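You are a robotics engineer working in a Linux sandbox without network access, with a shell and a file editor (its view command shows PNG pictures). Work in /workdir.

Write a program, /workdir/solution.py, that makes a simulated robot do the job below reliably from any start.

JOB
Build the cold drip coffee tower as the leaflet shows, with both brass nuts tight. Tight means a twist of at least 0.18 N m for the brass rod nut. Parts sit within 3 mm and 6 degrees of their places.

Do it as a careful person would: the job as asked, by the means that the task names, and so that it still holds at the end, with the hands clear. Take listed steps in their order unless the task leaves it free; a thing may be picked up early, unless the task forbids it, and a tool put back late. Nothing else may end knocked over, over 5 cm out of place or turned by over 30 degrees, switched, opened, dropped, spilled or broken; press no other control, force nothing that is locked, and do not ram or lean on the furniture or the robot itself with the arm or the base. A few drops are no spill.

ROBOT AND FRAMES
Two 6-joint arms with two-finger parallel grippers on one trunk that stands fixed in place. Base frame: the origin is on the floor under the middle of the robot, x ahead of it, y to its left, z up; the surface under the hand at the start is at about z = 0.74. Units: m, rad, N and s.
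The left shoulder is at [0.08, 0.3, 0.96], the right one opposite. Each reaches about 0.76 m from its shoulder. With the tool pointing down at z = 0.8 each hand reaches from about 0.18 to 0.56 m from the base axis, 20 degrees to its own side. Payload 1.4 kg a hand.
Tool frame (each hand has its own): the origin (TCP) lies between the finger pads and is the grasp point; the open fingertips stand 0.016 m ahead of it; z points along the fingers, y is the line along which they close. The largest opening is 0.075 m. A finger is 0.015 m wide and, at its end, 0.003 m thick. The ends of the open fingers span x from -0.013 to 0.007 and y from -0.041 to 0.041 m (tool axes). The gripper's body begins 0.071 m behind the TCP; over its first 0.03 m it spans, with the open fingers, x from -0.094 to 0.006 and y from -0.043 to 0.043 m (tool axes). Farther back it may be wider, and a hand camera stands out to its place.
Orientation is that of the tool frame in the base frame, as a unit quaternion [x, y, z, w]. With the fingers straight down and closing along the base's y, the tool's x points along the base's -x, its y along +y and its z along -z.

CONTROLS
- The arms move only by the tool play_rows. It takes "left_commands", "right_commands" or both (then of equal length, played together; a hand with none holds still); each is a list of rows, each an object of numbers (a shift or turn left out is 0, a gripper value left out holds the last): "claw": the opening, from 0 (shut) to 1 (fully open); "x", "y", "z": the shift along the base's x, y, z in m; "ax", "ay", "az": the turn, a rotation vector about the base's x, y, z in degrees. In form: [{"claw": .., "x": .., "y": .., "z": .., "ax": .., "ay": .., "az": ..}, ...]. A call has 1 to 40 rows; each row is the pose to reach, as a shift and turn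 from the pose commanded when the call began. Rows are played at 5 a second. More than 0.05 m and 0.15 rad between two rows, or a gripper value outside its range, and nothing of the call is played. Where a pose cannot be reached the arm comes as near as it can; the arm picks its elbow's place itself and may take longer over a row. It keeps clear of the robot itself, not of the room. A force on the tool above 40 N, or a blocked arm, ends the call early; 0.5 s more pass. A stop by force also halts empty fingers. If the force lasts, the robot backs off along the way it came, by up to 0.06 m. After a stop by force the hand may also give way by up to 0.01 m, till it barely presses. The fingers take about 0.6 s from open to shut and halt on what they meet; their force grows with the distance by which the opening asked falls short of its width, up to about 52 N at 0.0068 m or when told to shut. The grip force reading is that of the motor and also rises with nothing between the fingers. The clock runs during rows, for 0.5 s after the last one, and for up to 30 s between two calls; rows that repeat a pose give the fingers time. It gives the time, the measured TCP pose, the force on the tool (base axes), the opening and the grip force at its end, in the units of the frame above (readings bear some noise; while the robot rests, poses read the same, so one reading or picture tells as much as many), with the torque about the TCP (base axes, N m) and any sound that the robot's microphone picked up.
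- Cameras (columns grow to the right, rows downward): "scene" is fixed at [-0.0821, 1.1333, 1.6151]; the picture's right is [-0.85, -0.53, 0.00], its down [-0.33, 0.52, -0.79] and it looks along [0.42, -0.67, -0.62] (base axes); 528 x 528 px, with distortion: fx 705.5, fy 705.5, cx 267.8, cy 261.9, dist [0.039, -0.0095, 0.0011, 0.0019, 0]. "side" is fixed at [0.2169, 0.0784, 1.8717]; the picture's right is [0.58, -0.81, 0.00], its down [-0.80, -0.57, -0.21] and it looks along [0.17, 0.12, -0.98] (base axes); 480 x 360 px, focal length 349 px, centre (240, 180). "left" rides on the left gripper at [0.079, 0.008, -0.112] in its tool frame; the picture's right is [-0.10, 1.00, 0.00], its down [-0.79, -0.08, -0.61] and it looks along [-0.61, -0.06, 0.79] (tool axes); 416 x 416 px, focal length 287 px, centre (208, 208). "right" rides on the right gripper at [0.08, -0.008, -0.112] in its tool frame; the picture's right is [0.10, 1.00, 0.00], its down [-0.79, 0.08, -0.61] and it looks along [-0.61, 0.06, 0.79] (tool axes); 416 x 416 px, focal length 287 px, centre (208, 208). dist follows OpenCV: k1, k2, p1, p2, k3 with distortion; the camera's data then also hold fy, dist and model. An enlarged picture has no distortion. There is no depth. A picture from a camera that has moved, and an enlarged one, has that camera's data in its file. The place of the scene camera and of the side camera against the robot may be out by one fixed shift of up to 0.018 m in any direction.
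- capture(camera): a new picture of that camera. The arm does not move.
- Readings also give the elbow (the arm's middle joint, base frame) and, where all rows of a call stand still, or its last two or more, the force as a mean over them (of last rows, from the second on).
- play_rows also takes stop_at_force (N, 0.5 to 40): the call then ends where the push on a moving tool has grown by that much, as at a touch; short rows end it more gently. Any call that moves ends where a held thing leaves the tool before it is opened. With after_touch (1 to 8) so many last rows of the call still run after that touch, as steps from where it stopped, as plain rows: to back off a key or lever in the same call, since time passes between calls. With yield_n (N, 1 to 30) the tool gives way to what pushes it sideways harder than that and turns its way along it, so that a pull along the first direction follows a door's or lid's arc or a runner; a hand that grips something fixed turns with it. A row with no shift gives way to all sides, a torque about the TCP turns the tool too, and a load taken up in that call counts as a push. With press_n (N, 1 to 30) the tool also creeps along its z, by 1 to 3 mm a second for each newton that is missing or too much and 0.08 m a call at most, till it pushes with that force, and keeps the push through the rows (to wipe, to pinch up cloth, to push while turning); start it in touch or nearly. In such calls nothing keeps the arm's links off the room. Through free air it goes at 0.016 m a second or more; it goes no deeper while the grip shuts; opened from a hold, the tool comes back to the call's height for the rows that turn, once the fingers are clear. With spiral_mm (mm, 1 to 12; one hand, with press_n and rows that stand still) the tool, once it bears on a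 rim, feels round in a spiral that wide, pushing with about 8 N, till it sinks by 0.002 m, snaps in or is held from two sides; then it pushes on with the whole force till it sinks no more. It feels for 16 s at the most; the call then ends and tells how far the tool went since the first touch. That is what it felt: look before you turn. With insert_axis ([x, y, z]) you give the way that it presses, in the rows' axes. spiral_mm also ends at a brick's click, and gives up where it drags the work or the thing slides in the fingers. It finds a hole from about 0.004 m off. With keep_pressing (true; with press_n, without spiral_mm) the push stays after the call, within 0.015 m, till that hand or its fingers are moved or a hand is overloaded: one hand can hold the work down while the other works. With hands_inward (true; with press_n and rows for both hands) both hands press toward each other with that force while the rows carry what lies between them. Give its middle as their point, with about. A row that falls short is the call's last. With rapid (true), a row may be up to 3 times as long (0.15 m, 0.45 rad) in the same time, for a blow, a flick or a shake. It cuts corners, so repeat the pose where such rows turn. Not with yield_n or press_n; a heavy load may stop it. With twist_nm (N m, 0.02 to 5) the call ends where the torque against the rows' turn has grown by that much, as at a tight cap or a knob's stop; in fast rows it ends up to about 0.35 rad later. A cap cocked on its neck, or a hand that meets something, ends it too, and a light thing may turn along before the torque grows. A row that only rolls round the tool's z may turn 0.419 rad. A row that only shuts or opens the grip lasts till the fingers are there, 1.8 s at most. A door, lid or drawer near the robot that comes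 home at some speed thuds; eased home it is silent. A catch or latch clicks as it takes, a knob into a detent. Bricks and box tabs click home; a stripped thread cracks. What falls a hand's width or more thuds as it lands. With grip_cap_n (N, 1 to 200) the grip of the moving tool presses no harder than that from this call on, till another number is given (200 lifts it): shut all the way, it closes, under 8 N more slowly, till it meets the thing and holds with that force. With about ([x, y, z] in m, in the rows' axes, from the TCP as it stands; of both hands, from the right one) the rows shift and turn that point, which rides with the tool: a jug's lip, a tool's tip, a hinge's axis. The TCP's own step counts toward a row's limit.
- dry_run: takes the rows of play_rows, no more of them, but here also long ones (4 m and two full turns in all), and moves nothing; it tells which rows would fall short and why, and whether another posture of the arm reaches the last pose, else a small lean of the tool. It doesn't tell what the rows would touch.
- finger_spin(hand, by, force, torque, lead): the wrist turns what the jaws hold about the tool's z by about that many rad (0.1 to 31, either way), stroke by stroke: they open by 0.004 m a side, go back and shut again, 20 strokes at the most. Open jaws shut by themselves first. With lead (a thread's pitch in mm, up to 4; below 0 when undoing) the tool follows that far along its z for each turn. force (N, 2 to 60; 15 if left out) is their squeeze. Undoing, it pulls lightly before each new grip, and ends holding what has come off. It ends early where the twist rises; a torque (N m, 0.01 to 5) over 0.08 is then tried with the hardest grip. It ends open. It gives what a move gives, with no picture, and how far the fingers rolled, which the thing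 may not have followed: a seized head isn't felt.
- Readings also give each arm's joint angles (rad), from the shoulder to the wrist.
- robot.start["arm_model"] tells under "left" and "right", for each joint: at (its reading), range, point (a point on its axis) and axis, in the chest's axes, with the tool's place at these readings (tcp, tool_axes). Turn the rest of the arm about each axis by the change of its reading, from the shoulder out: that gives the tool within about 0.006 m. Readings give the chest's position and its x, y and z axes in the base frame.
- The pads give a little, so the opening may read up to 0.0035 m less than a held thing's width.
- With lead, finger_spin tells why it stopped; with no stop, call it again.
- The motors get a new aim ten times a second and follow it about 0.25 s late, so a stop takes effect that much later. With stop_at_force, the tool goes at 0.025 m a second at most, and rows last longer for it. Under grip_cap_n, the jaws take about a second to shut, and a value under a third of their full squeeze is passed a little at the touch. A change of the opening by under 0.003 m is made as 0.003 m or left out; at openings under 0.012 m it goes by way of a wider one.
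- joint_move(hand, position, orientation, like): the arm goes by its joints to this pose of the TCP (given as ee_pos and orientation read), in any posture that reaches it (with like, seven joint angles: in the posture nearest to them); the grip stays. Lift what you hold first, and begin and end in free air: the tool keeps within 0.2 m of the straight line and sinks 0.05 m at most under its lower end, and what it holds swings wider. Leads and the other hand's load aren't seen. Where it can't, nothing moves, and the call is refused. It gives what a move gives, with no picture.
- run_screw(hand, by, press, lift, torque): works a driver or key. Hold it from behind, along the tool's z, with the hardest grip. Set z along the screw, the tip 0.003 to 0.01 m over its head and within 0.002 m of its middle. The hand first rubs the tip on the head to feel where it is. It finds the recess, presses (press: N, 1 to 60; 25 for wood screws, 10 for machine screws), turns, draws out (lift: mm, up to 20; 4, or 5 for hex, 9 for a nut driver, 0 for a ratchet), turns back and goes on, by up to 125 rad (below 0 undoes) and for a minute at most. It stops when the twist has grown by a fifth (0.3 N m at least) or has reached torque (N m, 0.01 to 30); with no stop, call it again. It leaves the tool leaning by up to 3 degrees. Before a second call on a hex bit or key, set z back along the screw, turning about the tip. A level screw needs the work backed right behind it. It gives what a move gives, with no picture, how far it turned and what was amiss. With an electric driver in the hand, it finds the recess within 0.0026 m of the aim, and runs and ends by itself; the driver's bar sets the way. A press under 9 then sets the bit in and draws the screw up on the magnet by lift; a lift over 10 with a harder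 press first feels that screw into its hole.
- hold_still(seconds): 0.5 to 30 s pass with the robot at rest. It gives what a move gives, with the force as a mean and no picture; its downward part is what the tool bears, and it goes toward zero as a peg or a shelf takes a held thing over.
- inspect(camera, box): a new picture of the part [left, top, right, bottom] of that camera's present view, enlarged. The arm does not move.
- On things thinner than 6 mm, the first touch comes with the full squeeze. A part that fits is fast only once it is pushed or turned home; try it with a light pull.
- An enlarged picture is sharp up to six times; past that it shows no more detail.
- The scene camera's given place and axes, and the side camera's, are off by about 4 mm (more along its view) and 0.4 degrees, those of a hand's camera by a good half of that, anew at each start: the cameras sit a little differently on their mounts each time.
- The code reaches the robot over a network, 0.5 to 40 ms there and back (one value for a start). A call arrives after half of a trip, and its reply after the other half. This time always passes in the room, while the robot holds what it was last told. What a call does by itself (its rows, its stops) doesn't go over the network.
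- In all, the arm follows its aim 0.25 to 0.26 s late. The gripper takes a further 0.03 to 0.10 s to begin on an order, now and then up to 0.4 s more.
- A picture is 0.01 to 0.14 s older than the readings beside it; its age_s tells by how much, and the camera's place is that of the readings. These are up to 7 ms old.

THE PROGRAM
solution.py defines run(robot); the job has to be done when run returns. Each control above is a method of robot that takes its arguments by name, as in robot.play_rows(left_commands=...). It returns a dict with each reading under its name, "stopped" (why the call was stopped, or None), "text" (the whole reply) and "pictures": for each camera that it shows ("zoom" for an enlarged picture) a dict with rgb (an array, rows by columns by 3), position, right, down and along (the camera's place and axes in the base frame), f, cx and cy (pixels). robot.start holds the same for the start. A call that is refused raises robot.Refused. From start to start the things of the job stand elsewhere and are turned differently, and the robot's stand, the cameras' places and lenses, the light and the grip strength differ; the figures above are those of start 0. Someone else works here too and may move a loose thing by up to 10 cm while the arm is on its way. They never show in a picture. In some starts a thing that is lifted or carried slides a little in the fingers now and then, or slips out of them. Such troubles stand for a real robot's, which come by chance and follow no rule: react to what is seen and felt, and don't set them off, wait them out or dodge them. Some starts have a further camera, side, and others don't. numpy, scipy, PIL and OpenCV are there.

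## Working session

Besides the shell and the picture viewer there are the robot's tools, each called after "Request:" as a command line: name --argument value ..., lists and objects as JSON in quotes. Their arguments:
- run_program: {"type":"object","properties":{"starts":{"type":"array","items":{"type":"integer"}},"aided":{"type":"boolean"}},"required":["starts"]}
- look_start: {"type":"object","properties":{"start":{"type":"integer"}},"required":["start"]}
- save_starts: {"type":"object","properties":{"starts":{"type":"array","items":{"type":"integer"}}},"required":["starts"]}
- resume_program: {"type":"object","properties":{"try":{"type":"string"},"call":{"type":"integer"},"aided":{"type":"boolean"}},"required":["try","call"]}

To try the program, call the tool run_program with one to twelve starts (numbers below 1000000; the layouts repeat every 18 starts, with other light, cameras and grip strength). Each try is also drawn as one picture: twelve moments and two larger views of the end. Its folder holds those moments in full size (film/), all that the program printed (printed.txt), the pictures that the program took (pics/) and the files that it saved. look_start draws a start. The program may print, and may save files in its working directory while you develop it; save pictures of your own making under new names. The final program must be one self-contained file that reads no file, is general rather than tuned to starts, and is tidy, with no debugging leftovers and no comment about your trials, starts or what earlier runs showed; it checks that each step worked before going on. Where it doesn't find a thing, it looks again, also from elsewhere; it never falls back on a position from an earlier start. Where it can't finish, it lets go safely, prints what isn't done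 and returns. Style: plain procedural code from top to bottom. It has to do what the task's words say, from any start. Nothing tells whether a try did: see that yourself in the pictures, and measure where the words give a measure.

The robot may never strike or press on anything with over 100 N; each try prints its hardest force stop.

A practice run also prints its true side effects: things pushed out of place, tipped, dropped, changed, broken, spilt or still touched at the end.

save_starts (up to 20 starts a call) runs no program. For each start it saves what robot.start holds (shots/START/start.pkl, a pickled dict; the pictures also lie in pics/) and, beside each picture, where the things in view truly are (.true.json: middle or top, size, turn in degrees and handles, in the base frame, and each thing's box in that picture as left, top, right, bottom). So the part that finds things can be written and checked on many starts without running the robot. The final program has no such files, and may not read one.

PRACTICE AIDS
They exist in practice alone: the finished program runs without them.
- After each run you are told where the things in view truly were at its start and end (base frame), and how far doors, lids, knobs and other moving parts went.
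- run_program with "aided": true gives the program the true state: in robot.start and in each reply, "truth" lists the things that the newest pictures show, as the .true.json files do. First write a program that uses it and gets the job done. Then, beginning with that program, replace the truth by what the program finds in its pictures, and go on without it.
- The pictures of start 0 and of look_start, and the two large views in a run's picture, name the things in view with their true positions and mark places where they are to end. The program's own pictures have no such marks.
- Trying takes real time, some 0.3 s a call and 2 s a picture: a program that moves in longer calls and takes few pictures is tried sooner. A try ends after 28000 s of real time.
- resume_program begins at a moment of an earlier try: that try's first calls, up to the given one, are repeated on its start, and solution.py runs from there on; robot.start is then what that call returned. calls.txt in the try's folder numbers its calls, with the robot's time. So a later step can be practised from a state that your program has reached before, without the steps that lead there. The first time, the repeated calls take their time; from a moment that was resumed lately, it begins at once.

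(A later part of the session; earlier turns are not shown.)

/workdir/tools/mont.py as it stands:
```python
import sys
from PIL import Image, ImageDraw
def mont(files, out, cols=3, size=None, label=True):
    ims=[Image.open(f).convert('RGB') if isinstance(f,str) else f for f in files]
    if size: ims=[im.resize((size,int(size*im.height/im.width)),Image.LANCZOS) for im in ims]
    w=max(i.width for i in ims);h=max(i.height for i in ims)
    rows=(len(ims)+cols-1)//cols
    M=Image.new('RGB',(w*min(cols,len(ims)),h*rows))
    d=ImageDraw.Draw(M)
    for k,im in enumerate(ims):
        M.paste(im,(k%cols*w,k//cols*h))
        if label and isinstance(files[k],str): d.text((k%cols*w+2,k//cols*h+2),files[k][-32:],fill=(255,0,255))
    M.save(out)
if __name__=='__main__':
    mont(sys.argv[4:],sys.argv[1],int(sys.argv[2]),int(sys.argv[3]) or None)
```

View /tmp/m.png

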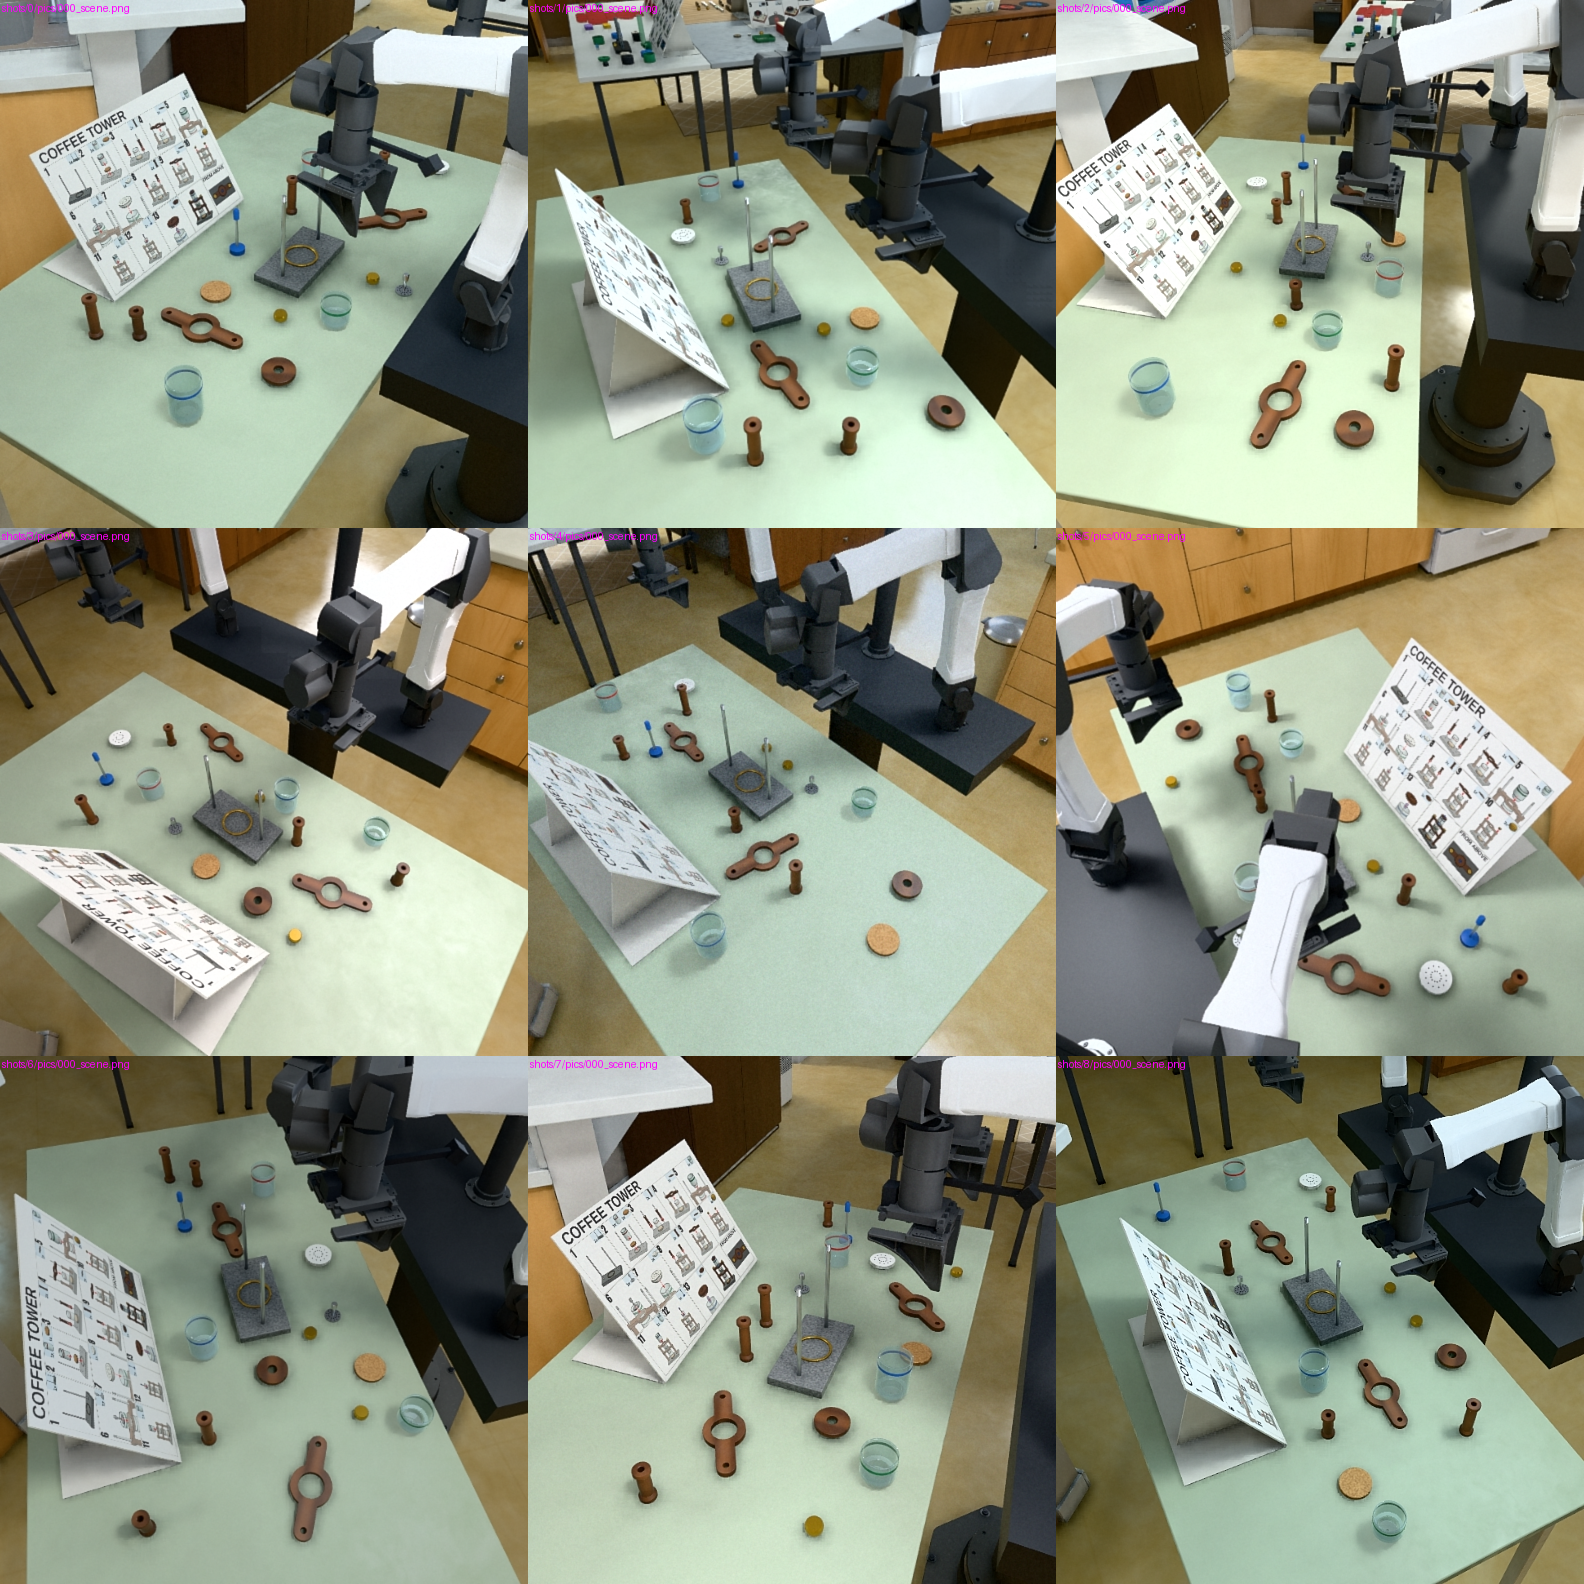

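View /tmp/m2.png

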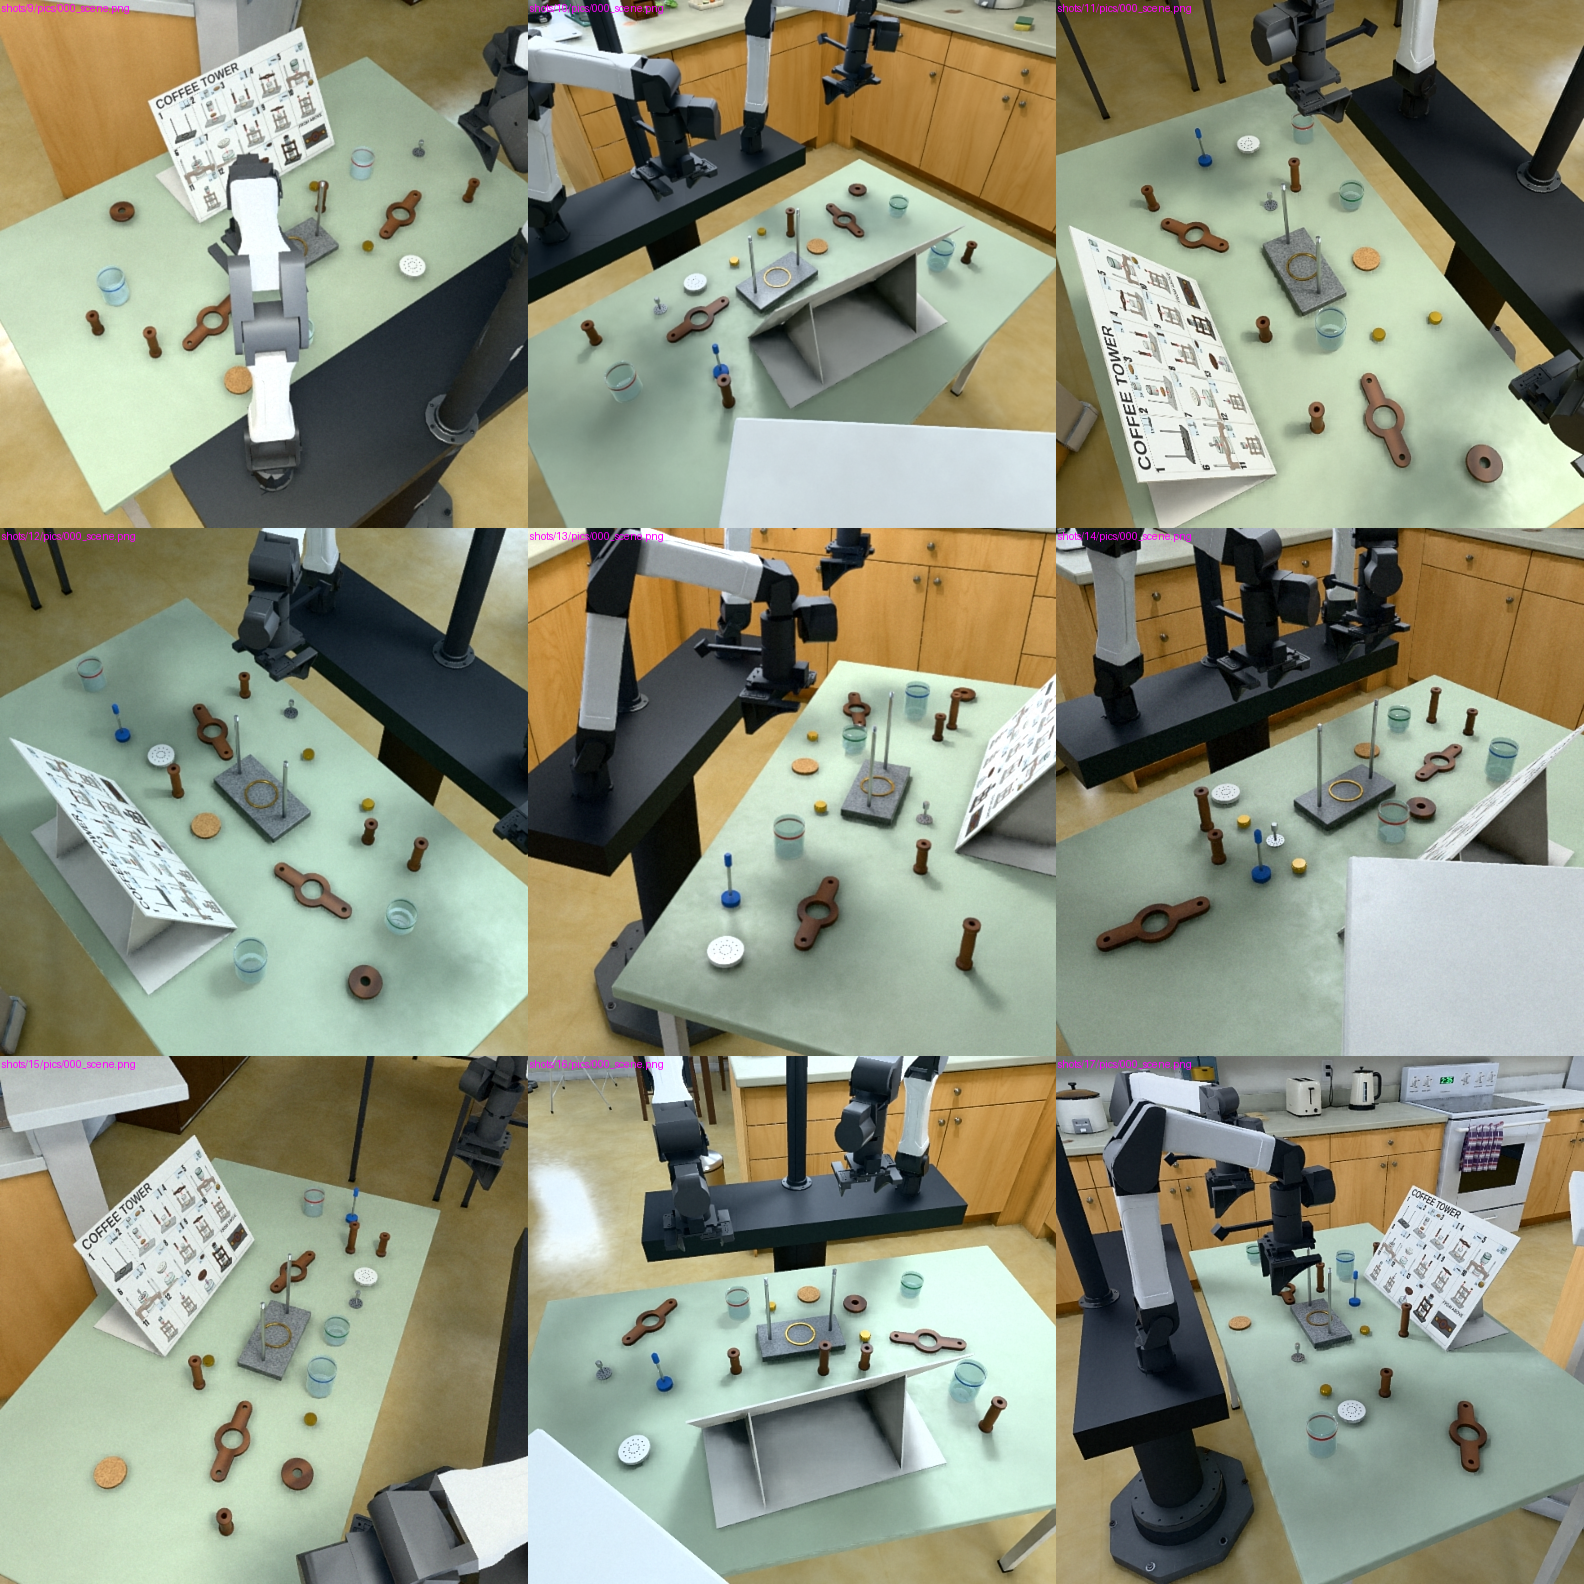

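```bash
cd /workdir; python3 -c "import matplotlib; print(matplotlib.__version__)"; python3 -c "import torch" ; python3 -c "import sklearn"; python3 -c "import mujoco"; which gcc g++; pip list 2>/dev/null | head -50
python3 - <<'EOF'
import pickle, numpy as np, json, cv2
W=400
M=np.full((3*330,6*W//1*1,3),255,np.uint8)
M=np.full((5*300,4*420,3),255,np.uint8)
allp={}
for s in range(18):
    d=pickle.load(open(f'shots/{s}/start.pkl','rb'))
    ox,oy=(s%4)*420,(s//4)*300
    def P(x,y): return (int(ox+210-y*300),int(oy+280-x*300))
    cv2.rectangle(M,(ox,oy),(ox+419,oy+299),(0,0,0))
    cv2.putText(M,f"{s} n={len(d['truth'])}",(ox+3,oy+15),0,0.5,(0,0,0))
    for y in (.3,-.3): 
        cv2.circle(M,P(.06,y),5,(0,0,0),-1); cv2.circle(M,P(.06,y),int(.55*300),(200,200,200),1)
    for t in d['truth']:
        c=t['centre']; n=t['name']
        allp.setdefault(n,[]).append(c+[t['foot_top_z'][0]]+t['size'])
        lab={'cork mat':'mat','red banded beaker':'beak','long wooden spindle':'L','short wooden spindle':'S','wooden yoke':'Y','green banded grounds cup':'cup','blue banded water flask':'flask','steel stem sieve':'sv','white drip spreader':'spr','blue drip valve':'val','wooden flask lid':'lid','brass rod nut':'n'}.get(n,n)
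        if lab=='Y':
            a=np.radians(t['yaw']); u=np.array([np.cos(a),np.sin(a)])*.085
            cv2.line(M,P(*(c[:2]+u)),P(*(c[:2]-u)),(30,70,140),6)
        cv2.circle(M,P(*c[:2]),int(t['size'][1]*150),(200,100,0),1)
        cv2.putText(M,lab,P(c[0],c[1]-.02),0,0.4,(0,0,255))
cv2.imwrite('/tmp/m.png',M)
np.set_printoptions(precision=3,suppress=True,linewidth=200)
for n,v in allp.items():
    v=np.array(v); r=np.minimum(np.hypot(v[:,0]-.06,v[:,1]-.3),np.hypot(v[:,0]-.06,v[:,1]+.3))
    print(n,len(v),v.min(0),v.max(0),r.min(),r.max())
EOF
cat > solution.py <<'EOF'
import numpy as np, pickle, cv2
def proj(p,X):
    d=np.array(X)-p['position']; z=d@p['along']
    return np.array([p['cx']+p['f']*(d@p['right'])/z, p['cy']+p['f']*(d@p['down'])/z])
def run(robot):
    s = robot.start
    out=[]
    for t in s['truth']+[{'name':'base','centre':[.45,.13,.76]},{'name':'base','centre':[.45,.13,.92]}]:
        u,v=proj(s['pictures']['scene'],t['centre'])
        u=int(np.clip(u,44,484)); v=int(np.clip(v,44,484))
        r = robot.inspect(camera='scene', box=[u-44,v-44,u+44,v+44])
        print(t['name'])
EOF
```

```text
Traceback (most recent call last):
  File "<string>", line 1, in <module>
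    import matplotlib; print(matplotlib.__version__)
    ^^^^^^^^^^^^^^^^^
ModuleNotFoundError: No module named 'matplotlib'
Traceback (most recent call last):
  File "<string>", line 1, in <module>
    import torch
ModuleNotFoundError: No module named 'torch'
Traceback (most recent call last):
  File "<string>", line 1, in <module>
    import sklearn
ModuleNotFoundError: No module named 'sklearn'
which: no gcc in (/usr/local/sbin:/usr/local/bin:/usr/sbin:/usr/bin:/sbin:/bin)
which: no g++ in (/usr/local/sbin:/usr/local/bin:/usr/sbin:/usr/bin:/sbin:/bin)
Traceback (most recent call last):
  File "<stdin>", line 11, in <module>
KeyError: 'truth'
```

View /tmp/m.png

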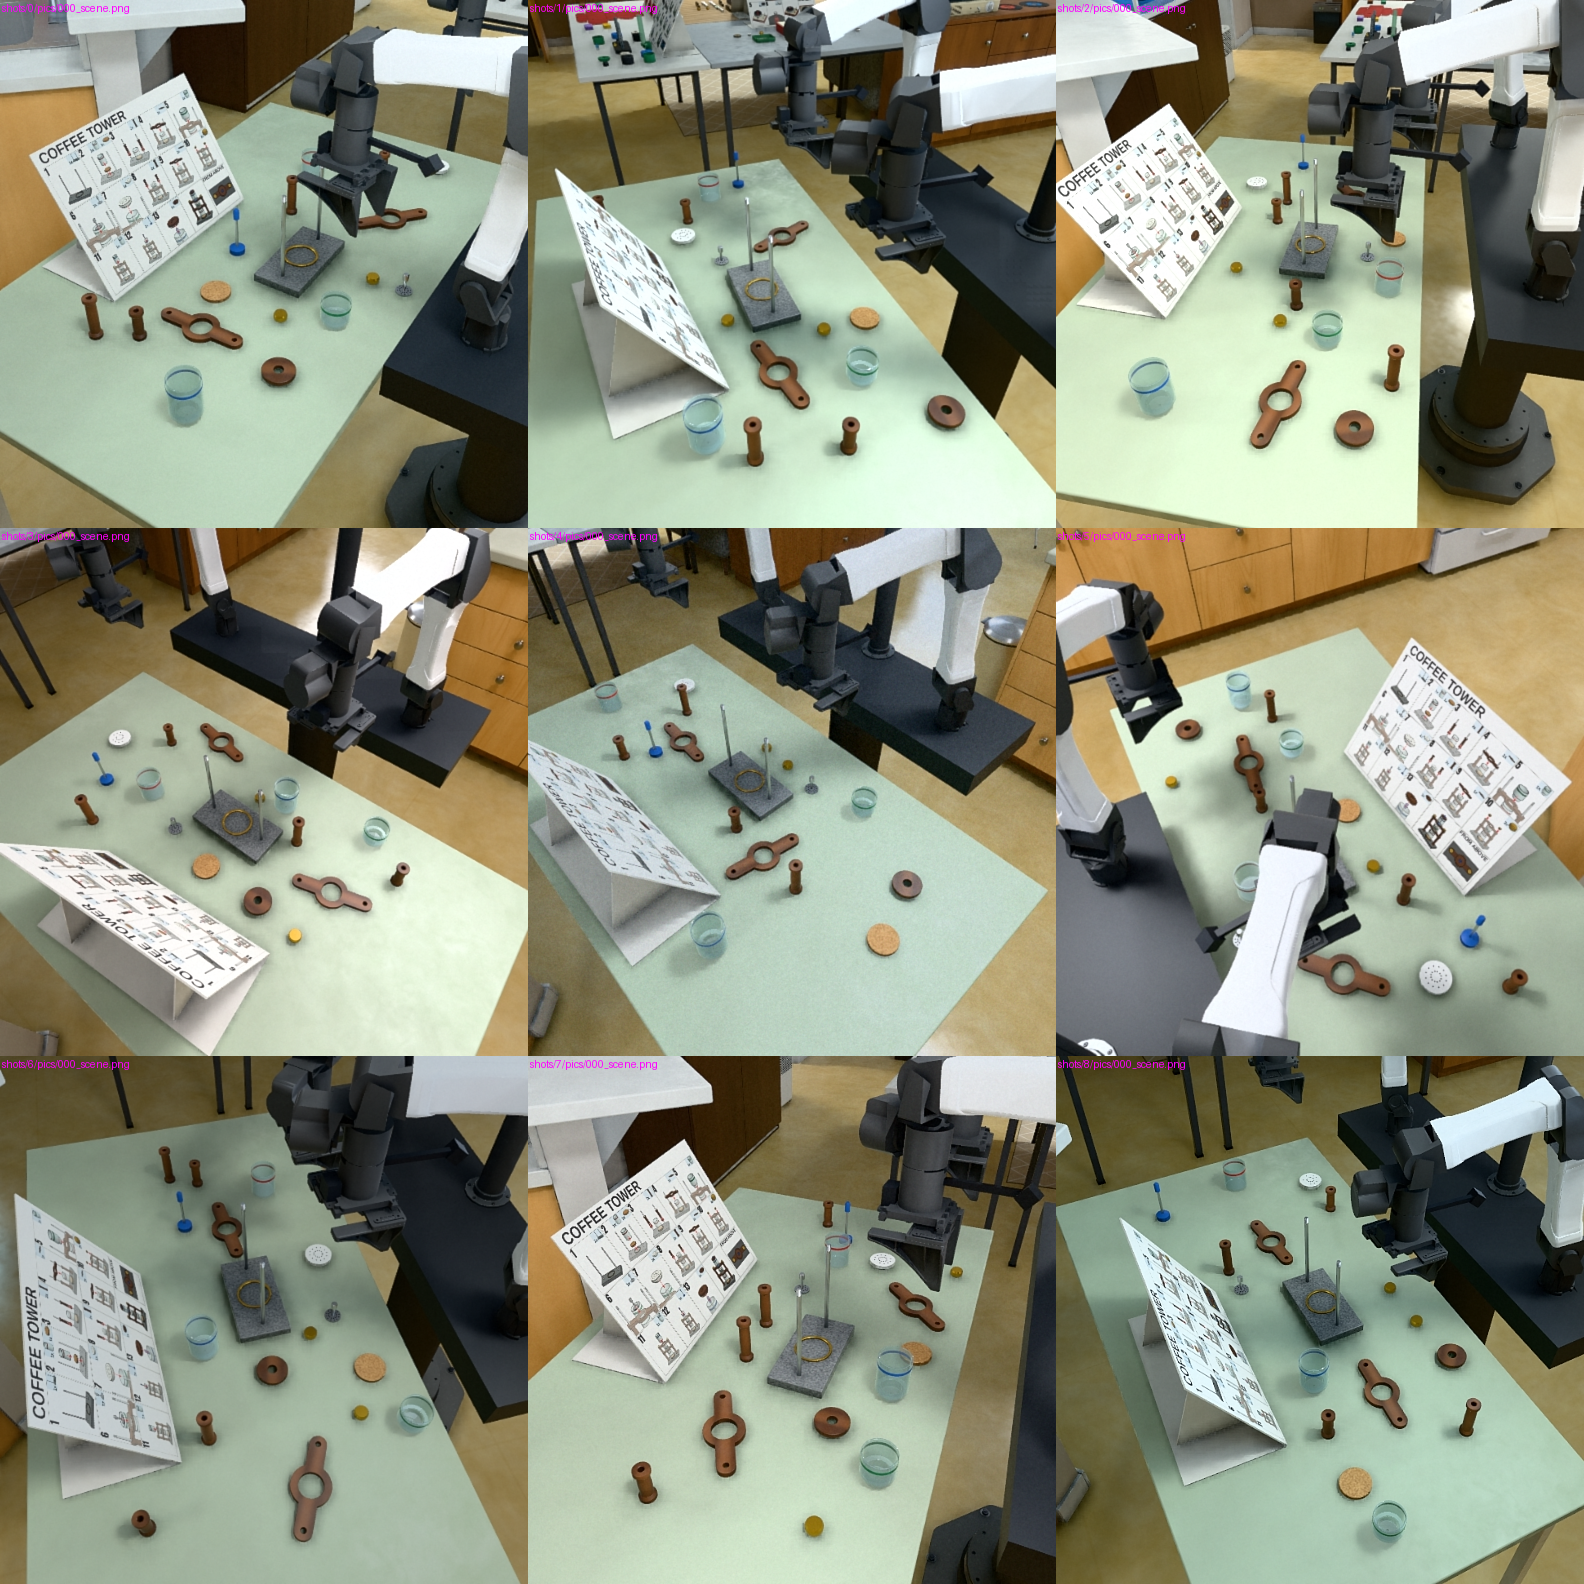

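```bash
cd /workdir; cat > tools/truth.py <<'EOF'
import json,glob
def truth(s):
    out={}
    for f in glob.glob(f'/workdir/shots/{s}/pics/*.true.json'):
        for t in json.load(open(f))['things']:
            out[(t['name'],tuple(t['centre']))]=t
    return list(out.values())
LAB={'cork mat':'mat','red banded beaker':'beaker','long wooden spindle':'long','short wooden spindle':'short','wooden yoke':'yoke','green banded grounds cup':'cup','blue banded water flask':'flask','steel stem sieve':'sieve','white drip spreader':'spreader','blue drip valve':'valve','wooden flask lid':'lid','brass rod nut':'nut'}
EOF
python3 - <<'EOF'
import pickle, numpy as np, json, cv2,sys
sys.path.insert(0,'tools'); from truth import *
M=np.full((4*250,5*330,3),255,np.uint8)
allp={}
for s in range(18):
    T=truth(s)
    ox,oy=(s%5)*330,(s//5)*250
    def P(x,y): return (int(ox+175-y*230),int(oy+220-x*230))
    cv2.rectangle(M,(ox,oy),(ox+329,oy+249),(0,0,0))
    cv2.putText(M,f"{s} n={len(T)}",(ox+3,oy+15),0,0.5,(0,0,0))
    for y in (.3,-.3): 
        cv2.circle(M,P(.06,y),5,(0,0,0),-1); cv2.ellipse(M,P(.06,y),(int(.55*230),)*2,0,200,340,(200,200,200),1)
    for t in T:
        c=t['centre']; n=t['name']
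        allp.setdefault(n,[]).append(c+[t['foot_top_z'][0]]+t['size'])
        lab=LAB.get(n,n)
        if lab=='yoke':
            a=np.radians(t['yaw']); u=np.array([np.cos(a),np.sin(a)])*.085
            cv2.line(M,P(*(c[:2]+u)),P(*(c[:2]-u)),(30,70,140),5)
        cv2.circle(M,P(*c[:2]),int(t['size'][1]*115),(200,100,0),1)
        if lab!='yoke': cv2.putText(M,lab[:3],P(c[0],c[1]-.02),0,0.35,(0,0,255))
cv2.imwrite('/tmp/m.png',M)
np.set_printoptions(precision=3,suppress=True,linewidth=200)
for n,v in allp.items():
    v=np.array(v); r=np.minimum(np.hypot(v[:,0]-.06,v[:,1]-.3),np.hypot(v[:,0]-.06,v[:,1]+.3))
    print(LAB[n],len(v),v.min(0),v.max(0),r.min().round(3),r.max().round(3))
EOF
```

```text
mat 18 [ 0.262 -0.062  0.744  0.74   0.058  0.058  0.009] [0.77  0.509 0.744 0.74  0.058 0.058 0.009] 0.22 0.718
beaker 18 [ 0.268 -0.578  0.772  0.74   0.056  0.056  0.065] [0.677 0.21  0.772 0.74  0.056 0.056 0.065] 0.235 0.635
long 36 [ 0.297 -0.529  0.784  0.74   0.026  0.026  0.088] [0.786 0.598 0.784 0.74  0.026 0.026 0.088] 0.274 0.761
short 36 [ 0.286 -0.482  0.771  0.74   0.026  0.026  0.062] [0.767 0.489 0.771 0.74  0.026 0.026 0.062] 0.237 0.725
yoke 36 [ 0.33  -0.594  0.745  0.74   0.17   0.068  0.01 ] [0.643 0.52  0.745 0.74  0.17  0.068 0.01 ] 0.3 0.596
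cup 18 [ 0.254 -0.205  0.768  0.74   0.054  0.054  0.056] [0.581 0.554 0.768 0.74  0.054 0.054 0.056] 0.211 0.58
flask 18 [0.351 0.067 0.783 0.74  0.056 0.056 0.086] [0.746 0.678 0.783 0.74  0.056 0.056 0.086] 0.327 0.686
sieve 18 [ 0.22  -0.524  0.761  0.74   0.032  0.032  0.043] [0.612 0.162 0.761 0.74  0.032 0.032 0.043] 0.232 0.614
spreader 18 [ 0.271 -0.492  0.747  0.74   0.056  0.056  0.014] [ 0.718 -0.015  0.747  0.74   0.056  0.056  0.014] 0.221 0.67
valve 18 [ 0.347 -0.617  0.792  0.74   0.032  0.032  0.104] [0.667 0.192 0.792 0.74  0.032 0.032 0.104] 0.296 0.612
lid 18 [0.283 0.043 0.747 0.74  0.058 0.058 0.015] [0.779 0.65  0.747 0.74  0.058 0.058 0.015] 0.223 0.724
nut 36 [ 0.216 -0.385  0.748  0.74   0.026  0.026  0.016] [0.715 0.521 0.748 0.74  0.026 0.026 0.016] 0.25 0.68
```

View /tmp/m.png

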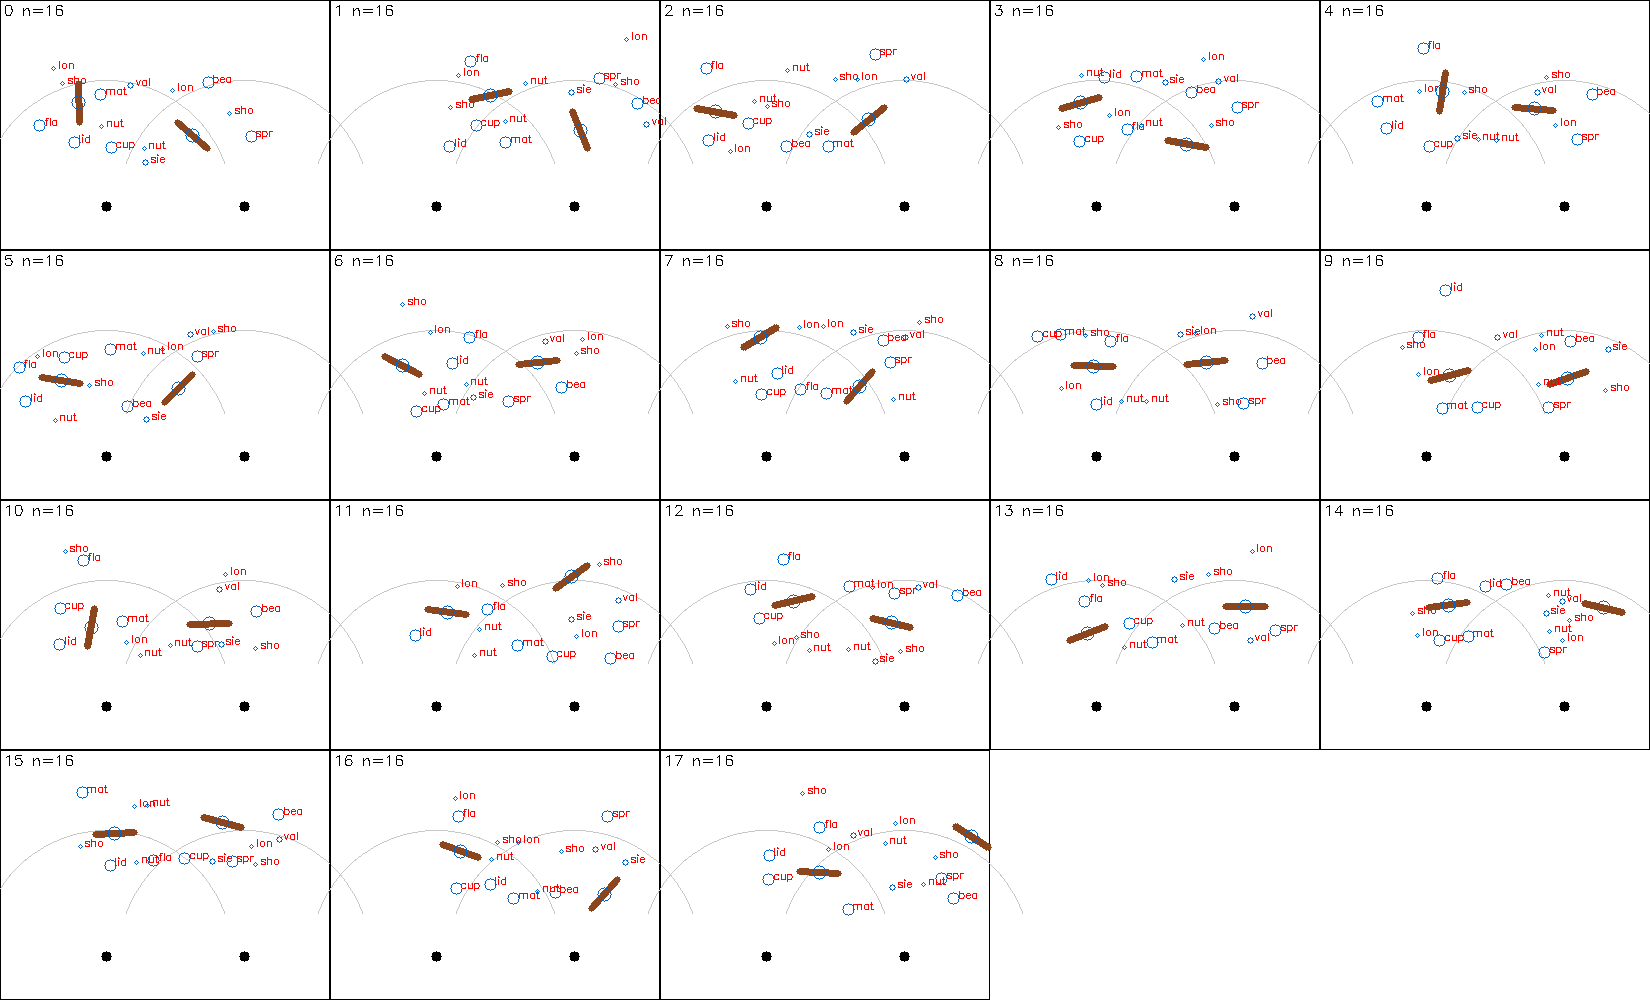

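Request:
run_program --starts '[7]' --aided true

```text
start 7: the program ran to its end; ended at 0 s after 18 calls; force stops 0; side effects: none; picture: runs/003_start7/film.png
truly, at the start (base frame, m): cork mat middle [0.333, 0.036, 0.744], turned 135.0 degrees; red banded beaker middle [0.565, -0.21, 0.772], turned -136.0 degrees; long wooden spindle middle [0.618, 0.155, 0.784], turned -21.0 degrees; short wooden spindle middle [0.623, 0.468, 0.771], turned 143.0 degrees; wooden yoke middle [0.575, 0.326, 0.745], turned -60.0 degrees; long wooden spindle middle [0.625, 0.051, 0.784], turned 128.0 degrees; short wooden spindle middle [0.641, -0.368, 0.771], turned 137.0 degrees; wooden yoke middle [0.363, -0.107, 0.745], turned -42.0 degrees; green banded grounds cup middle [0.329, 0.32, 0.768], turned -85.0 degrees; blue banded water flask middle [0.351, 0.15, 0.783], turned 5.0 degrees; steel stem sieve middle [0.6, -0.081, 0.761], turned -40.0 degrees; white drip spreader middle [0.467, -0.24, 0.747], turned -5.0 degrees; blue drip valve middle [0.574, -0.306, 0.792], turned 47.0 degrees; wooden flask lid middle [0.421, 0.252, 0.747], turned -177.0 degrees; brass rod nut middle [0.386, 0.431, 0.748], turned 43.0 degrees; brass rod nut middle [0.306, -0.255, 0.748], turned -43.0 degrees
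truly, at the end (base frame, m): cork mat middle [0.333, 0.036, 0.744], turned 135.0 degrees; red banded beaker middle [0.565, -0.21, 0.772], turned -136.0 degrees; long wooden spindle middle [0.618, 0.155, 0.784], turned -21.0 degrees; short wooden spindle middle [0.623, 0.468, 0.771], turned 143.0 degrees; wooden yoke middle [0.575, 0.326, 0.745], turned -60.0 degrees; long wooden spindle middle [0.625, 0.051, 0.784], turned 128.0 degrees; short wooden spindle middle [0.641, -0.368, 0.771], turned 137.0 degrees; wooden yoke middle [0.363, -0.107, 0.745], turned -42.0 degrees; green banded grounds cup middle [0.329, 0.32, 0.768], turned -85.0 degrees; blue banded water flask middle [0.351, 0.15, 0.783], turned 5.0 degrees; steel stem sieve middle [0.6, -0.081, 0.761], turned -40.0 degrees; white drip spreader middle [0.467, -0.24, 0.747], turned -5.0 degrees; blue drip valve middle [0.574, -0.306, 0.792], turned 47.0 degrees; wooden flask lid middle [0.421, 0.252, 0.747], turned -177.0 degrees; brass rod nut middle [0.386, 0.431, 0.748], turned 43.0 degrees; brass rod nut middle [0.306, -0.255, 0.748], turned -43.0 degrees
cork mat
red banded beaker
long wooden spindle
short wooden spindle
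wooden yoke
long wooden spindle
short wooden spindle
wooden yoke
green banded grounds cup
blue banded water flask
steel stem sieve
white drip spreader
blue drip valve
wooden flask lid
brass rod nut
brass rod nut
base
base
```

```bash
cd /workdir; d=$(ls -d runs/* | tail -1); cat $d/printed.txt | tr '\n' ','; python3 tools/mont.py /tmp/m.png 4 400 $d/pics/0{01,02,03,04,05,09,10,11,12,13,14,15}_zoom.png
```

```text
cork mat,red banded beaker,long wooden spindle,short wooden spindle,wooden yoke,long wooden spindle,short wooden spindle,wooden yoke,green banded grounds cup,blue banded water flask,steel stem sieve,white drip spreader,blue drip valve,wooden flask lid,brass rod nut,brass rod nut,base,base,
```

View /tmp/m.png

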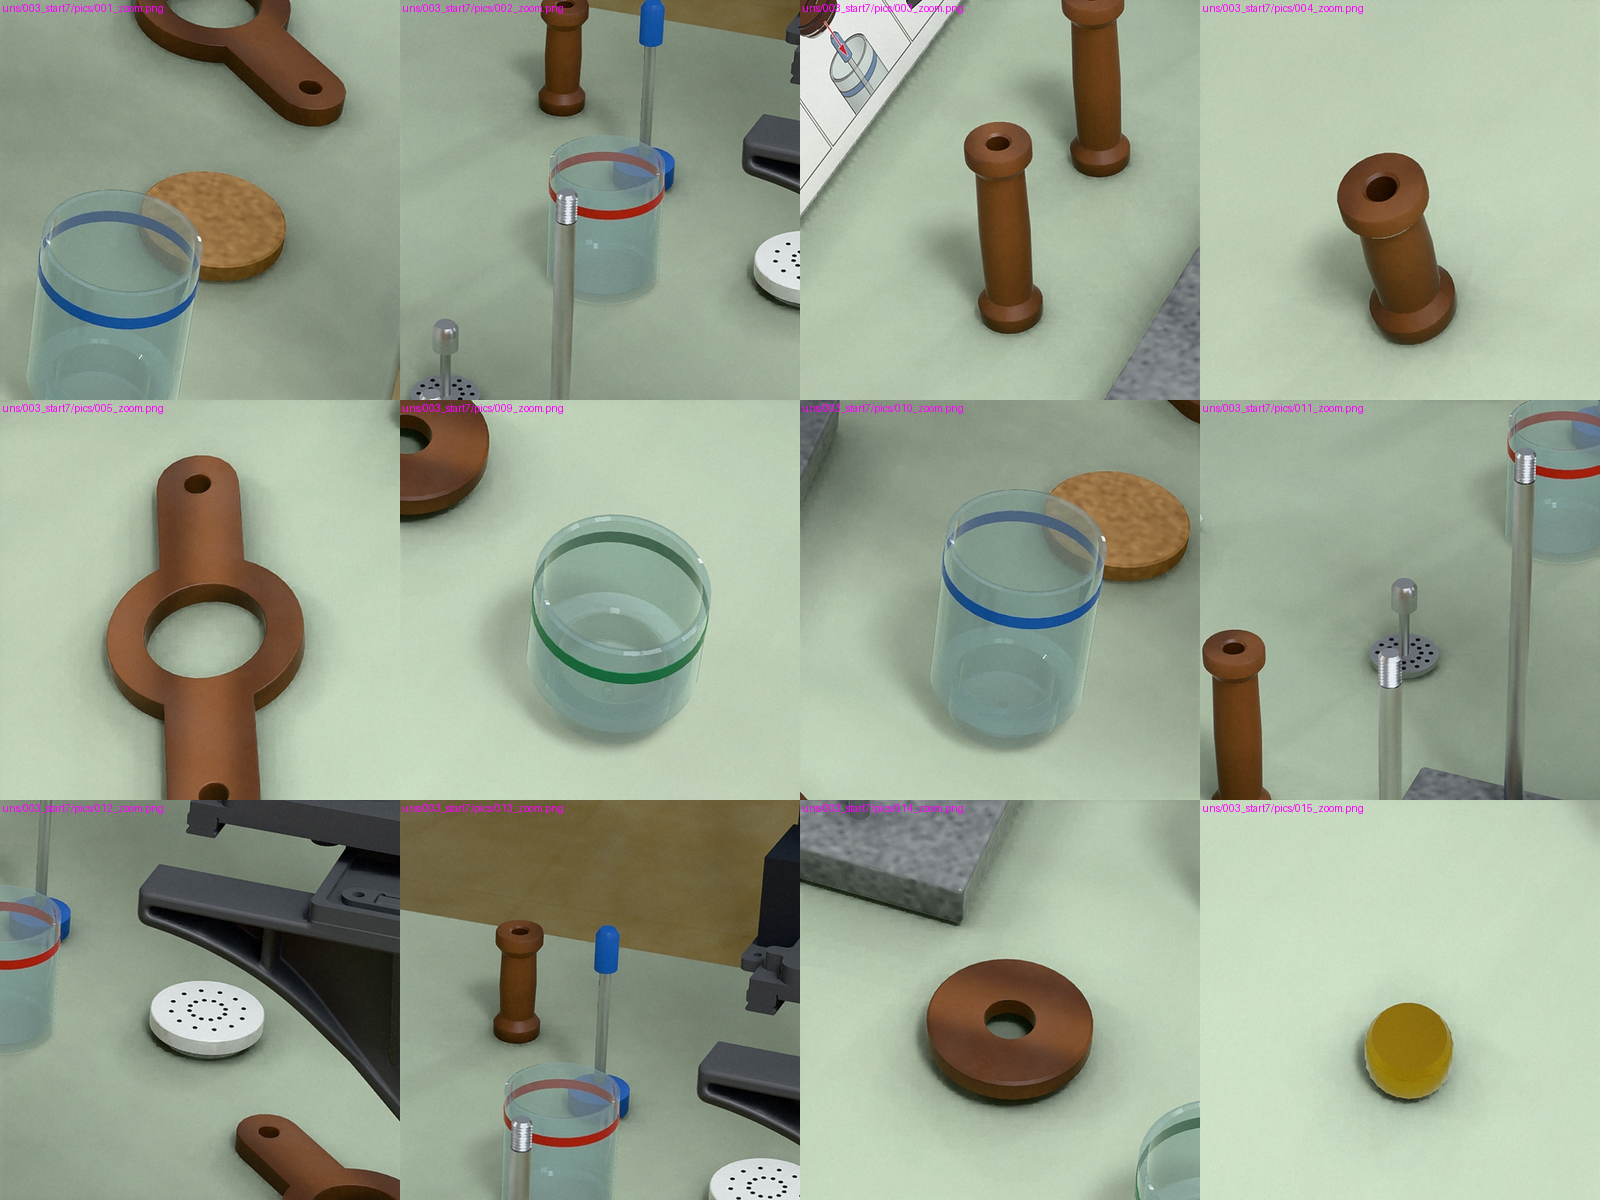

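```bash
cd /workdir; mkdir -p dev; cat > dev/kin0.py <<'EOF'
import numpy as np, pickle, time, cv2
from scipy.spatial.transform import Rotation as Rot
np.set_printoptions(precision=4, suppress=True, linewidth=200)
def rot(v): return cv2.Rodrigues(np.asarray(v,float))[0]
def rotvec(R): return Rot.from_matrix(R).as_rotvec()
def pose(R,p):
    T=np.eye(4); T[:3,:3]=R; T[:3,3]=p; return T
J=[0,1,3,4,5,6]
def model(start,h):
    m=start['arm_model'][h]; c=np.array([0,0,.96])
    ax=np.array(m['axis'])[J]; ax/=np.linalg.norm(ax,axis=1)[:,None]
    return dict(at=np.array(m['at'])[J],rng=np.array(m['range'])[J],pt=np.array(m['point'])[J]+c,ax=ax,T=pose(Rot.from_matrix(np.array(m['tool_axes']).T).as_matrix(),np.array(m['tcp'])+c))
def fk(m,q,jac=False):
    T=np.eye(4); A=[];P=[]
    for i in range(6):
        A.append(T[:3,:3]@m['ax'][i]);P.append(T[:3,:3]@m['pt'][i]+T[:3,3])
        R=rot(m['ax'][i]*(q[i]-m['at'][i])); T=T@pose(R,m['pt'][i]-R@m['pt'][i])
    T=T@m['T']
    if jac:
        A=np.array(A);P=np.array(P)
        return T,np.vstack([np.cross(A,T[:3,3]-P).T,A.T]),P
    return T
def ik(m,T,q):
    q=np.array(q,float)
    for _ in range(60):
        F,Jm,_=fk(m,q,True); e=np.r_[T[:3,3]-F[:3,3],rotvec(T[:3,:3]@F[:3,:3].T)]
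        if np.abs(e).max()<1e-6: break
        d=np.linalg.solve(Jm.T@Jm+1e-5*np.eye(6),Jm.T@e); d*=min(1,.4/np.abs(d).max())
        q=np.clip(q+d,m['rng'][:,0],m['rng'][:,1])
    return q,np.abs(e).max()<1e-4
def tool(p,head,tilt,roll=0):
    return pose(rot([0,0,np.radians(head)])@rot([0,-np.radians(tilt),0])@np.diag([-1.,1,-1])@rot([0,0,np.radians(roll)]),p)
def read(r,h): return pose(Rot.from_quat(r[h+'_orientation']).as_matrix(),r[h+'_ee_pos'])
def qq(r,h): return np.array(r[h+'_joint angles'])[J]
def row(T0,T,claw=None):
    d=T[:3,3]-T0[:3,3]; a=np.degrees(rotvec(T[:3,:3]@T0[:3,:3].T))
    r=dict(zip(('x','y','z','ax','ay','az'),map(float,np.r_[d,a])))
    if claw is not None: r['claw']=claw
    return r
CMD={}; LOG=[]
def go(robot,h,T,claw=None,step=.04,tag='',**kw):
    T0=CMD[h]; d=T[:3,3]-T0[:3,3]; a=rotvec(T[:3,:3]@T0[:3,:3].T)
    n=max(1,int(np.ceil(max(np.linalg.norm(d)/step,np.linalg.norm(a)/.13))))
    rows=[row(T0,pose(rot(a*k/n)@T0[:3,:3],T0[:3,3]+d*k/n),claw) for k in range(1,n+1)]
    t=time.time(); r=robot.play_rows(**{h+'_commands':rows},**kw); CMD[h]=T.copy()
    LOG.append(dict(h=h,cmd=T.copy(),r=r,tag=tag,dt=time.time()-t)); return r
def jm(robot,h,T,tag=''):
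    t=time.time(); r=robot.joint_move(hand=h,position=list(map(float,T[:3,3])),orientation=list(map(float,Rot.from_matrix(T[:3,:3]).as_quat()))); CMD[h]=T.copy()
    LOG.append(dict(h=h,cmd=T.copy(),r=r,tag=tag,dt=time.time()-t)); return r
def shift(T,d):
    T=T.copy(); T[:3,3]+=d; return T
EOF
cat dev/kin0.py - > solution.py <<'EOF'
def run(robot):
    h='left'; T=tool([.42,.15,1.06],-25,30)
    r=jm(robot,h,T,'jm'); print(r['text'], list(r['pictures']))
    for ax in range(3):
        for k in list(range(1,9))+list(range(7,-9,-1))+list(range(-7,1)):
            r=go(robot,h,shift(T,np.eye(3)[ax]*k*.002),tag=f'{ax}')
    print(r['text'], list(r['pictures']))
    r=robot.hold_still(seconds=5); print(r['text'])
    for l in LOG: l['r'].pop('pictures')
    pickle.dump((robot.start,LOG),open('log.pkl','wb'))
    print(np.array([l['dt'] for l in LOG])[:10])
    t=time.time(); r=robot.capture(camera='left'); print(time.time()-t, r['text'], r.keys())
    t=time.time(); r=robot.inspect(camera='left',box=[100,100,300,300]); print(time.time()-t)
    t=time.time(); r=robot.capture(camera='scene'); print(time.time()-t)
    t=time.time(); r=robot.dry_run(left_commands=[dict(x=.1),dict(x=.4)]); print(time.time()-t, r)
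EOF
```

```text
(no output)
```

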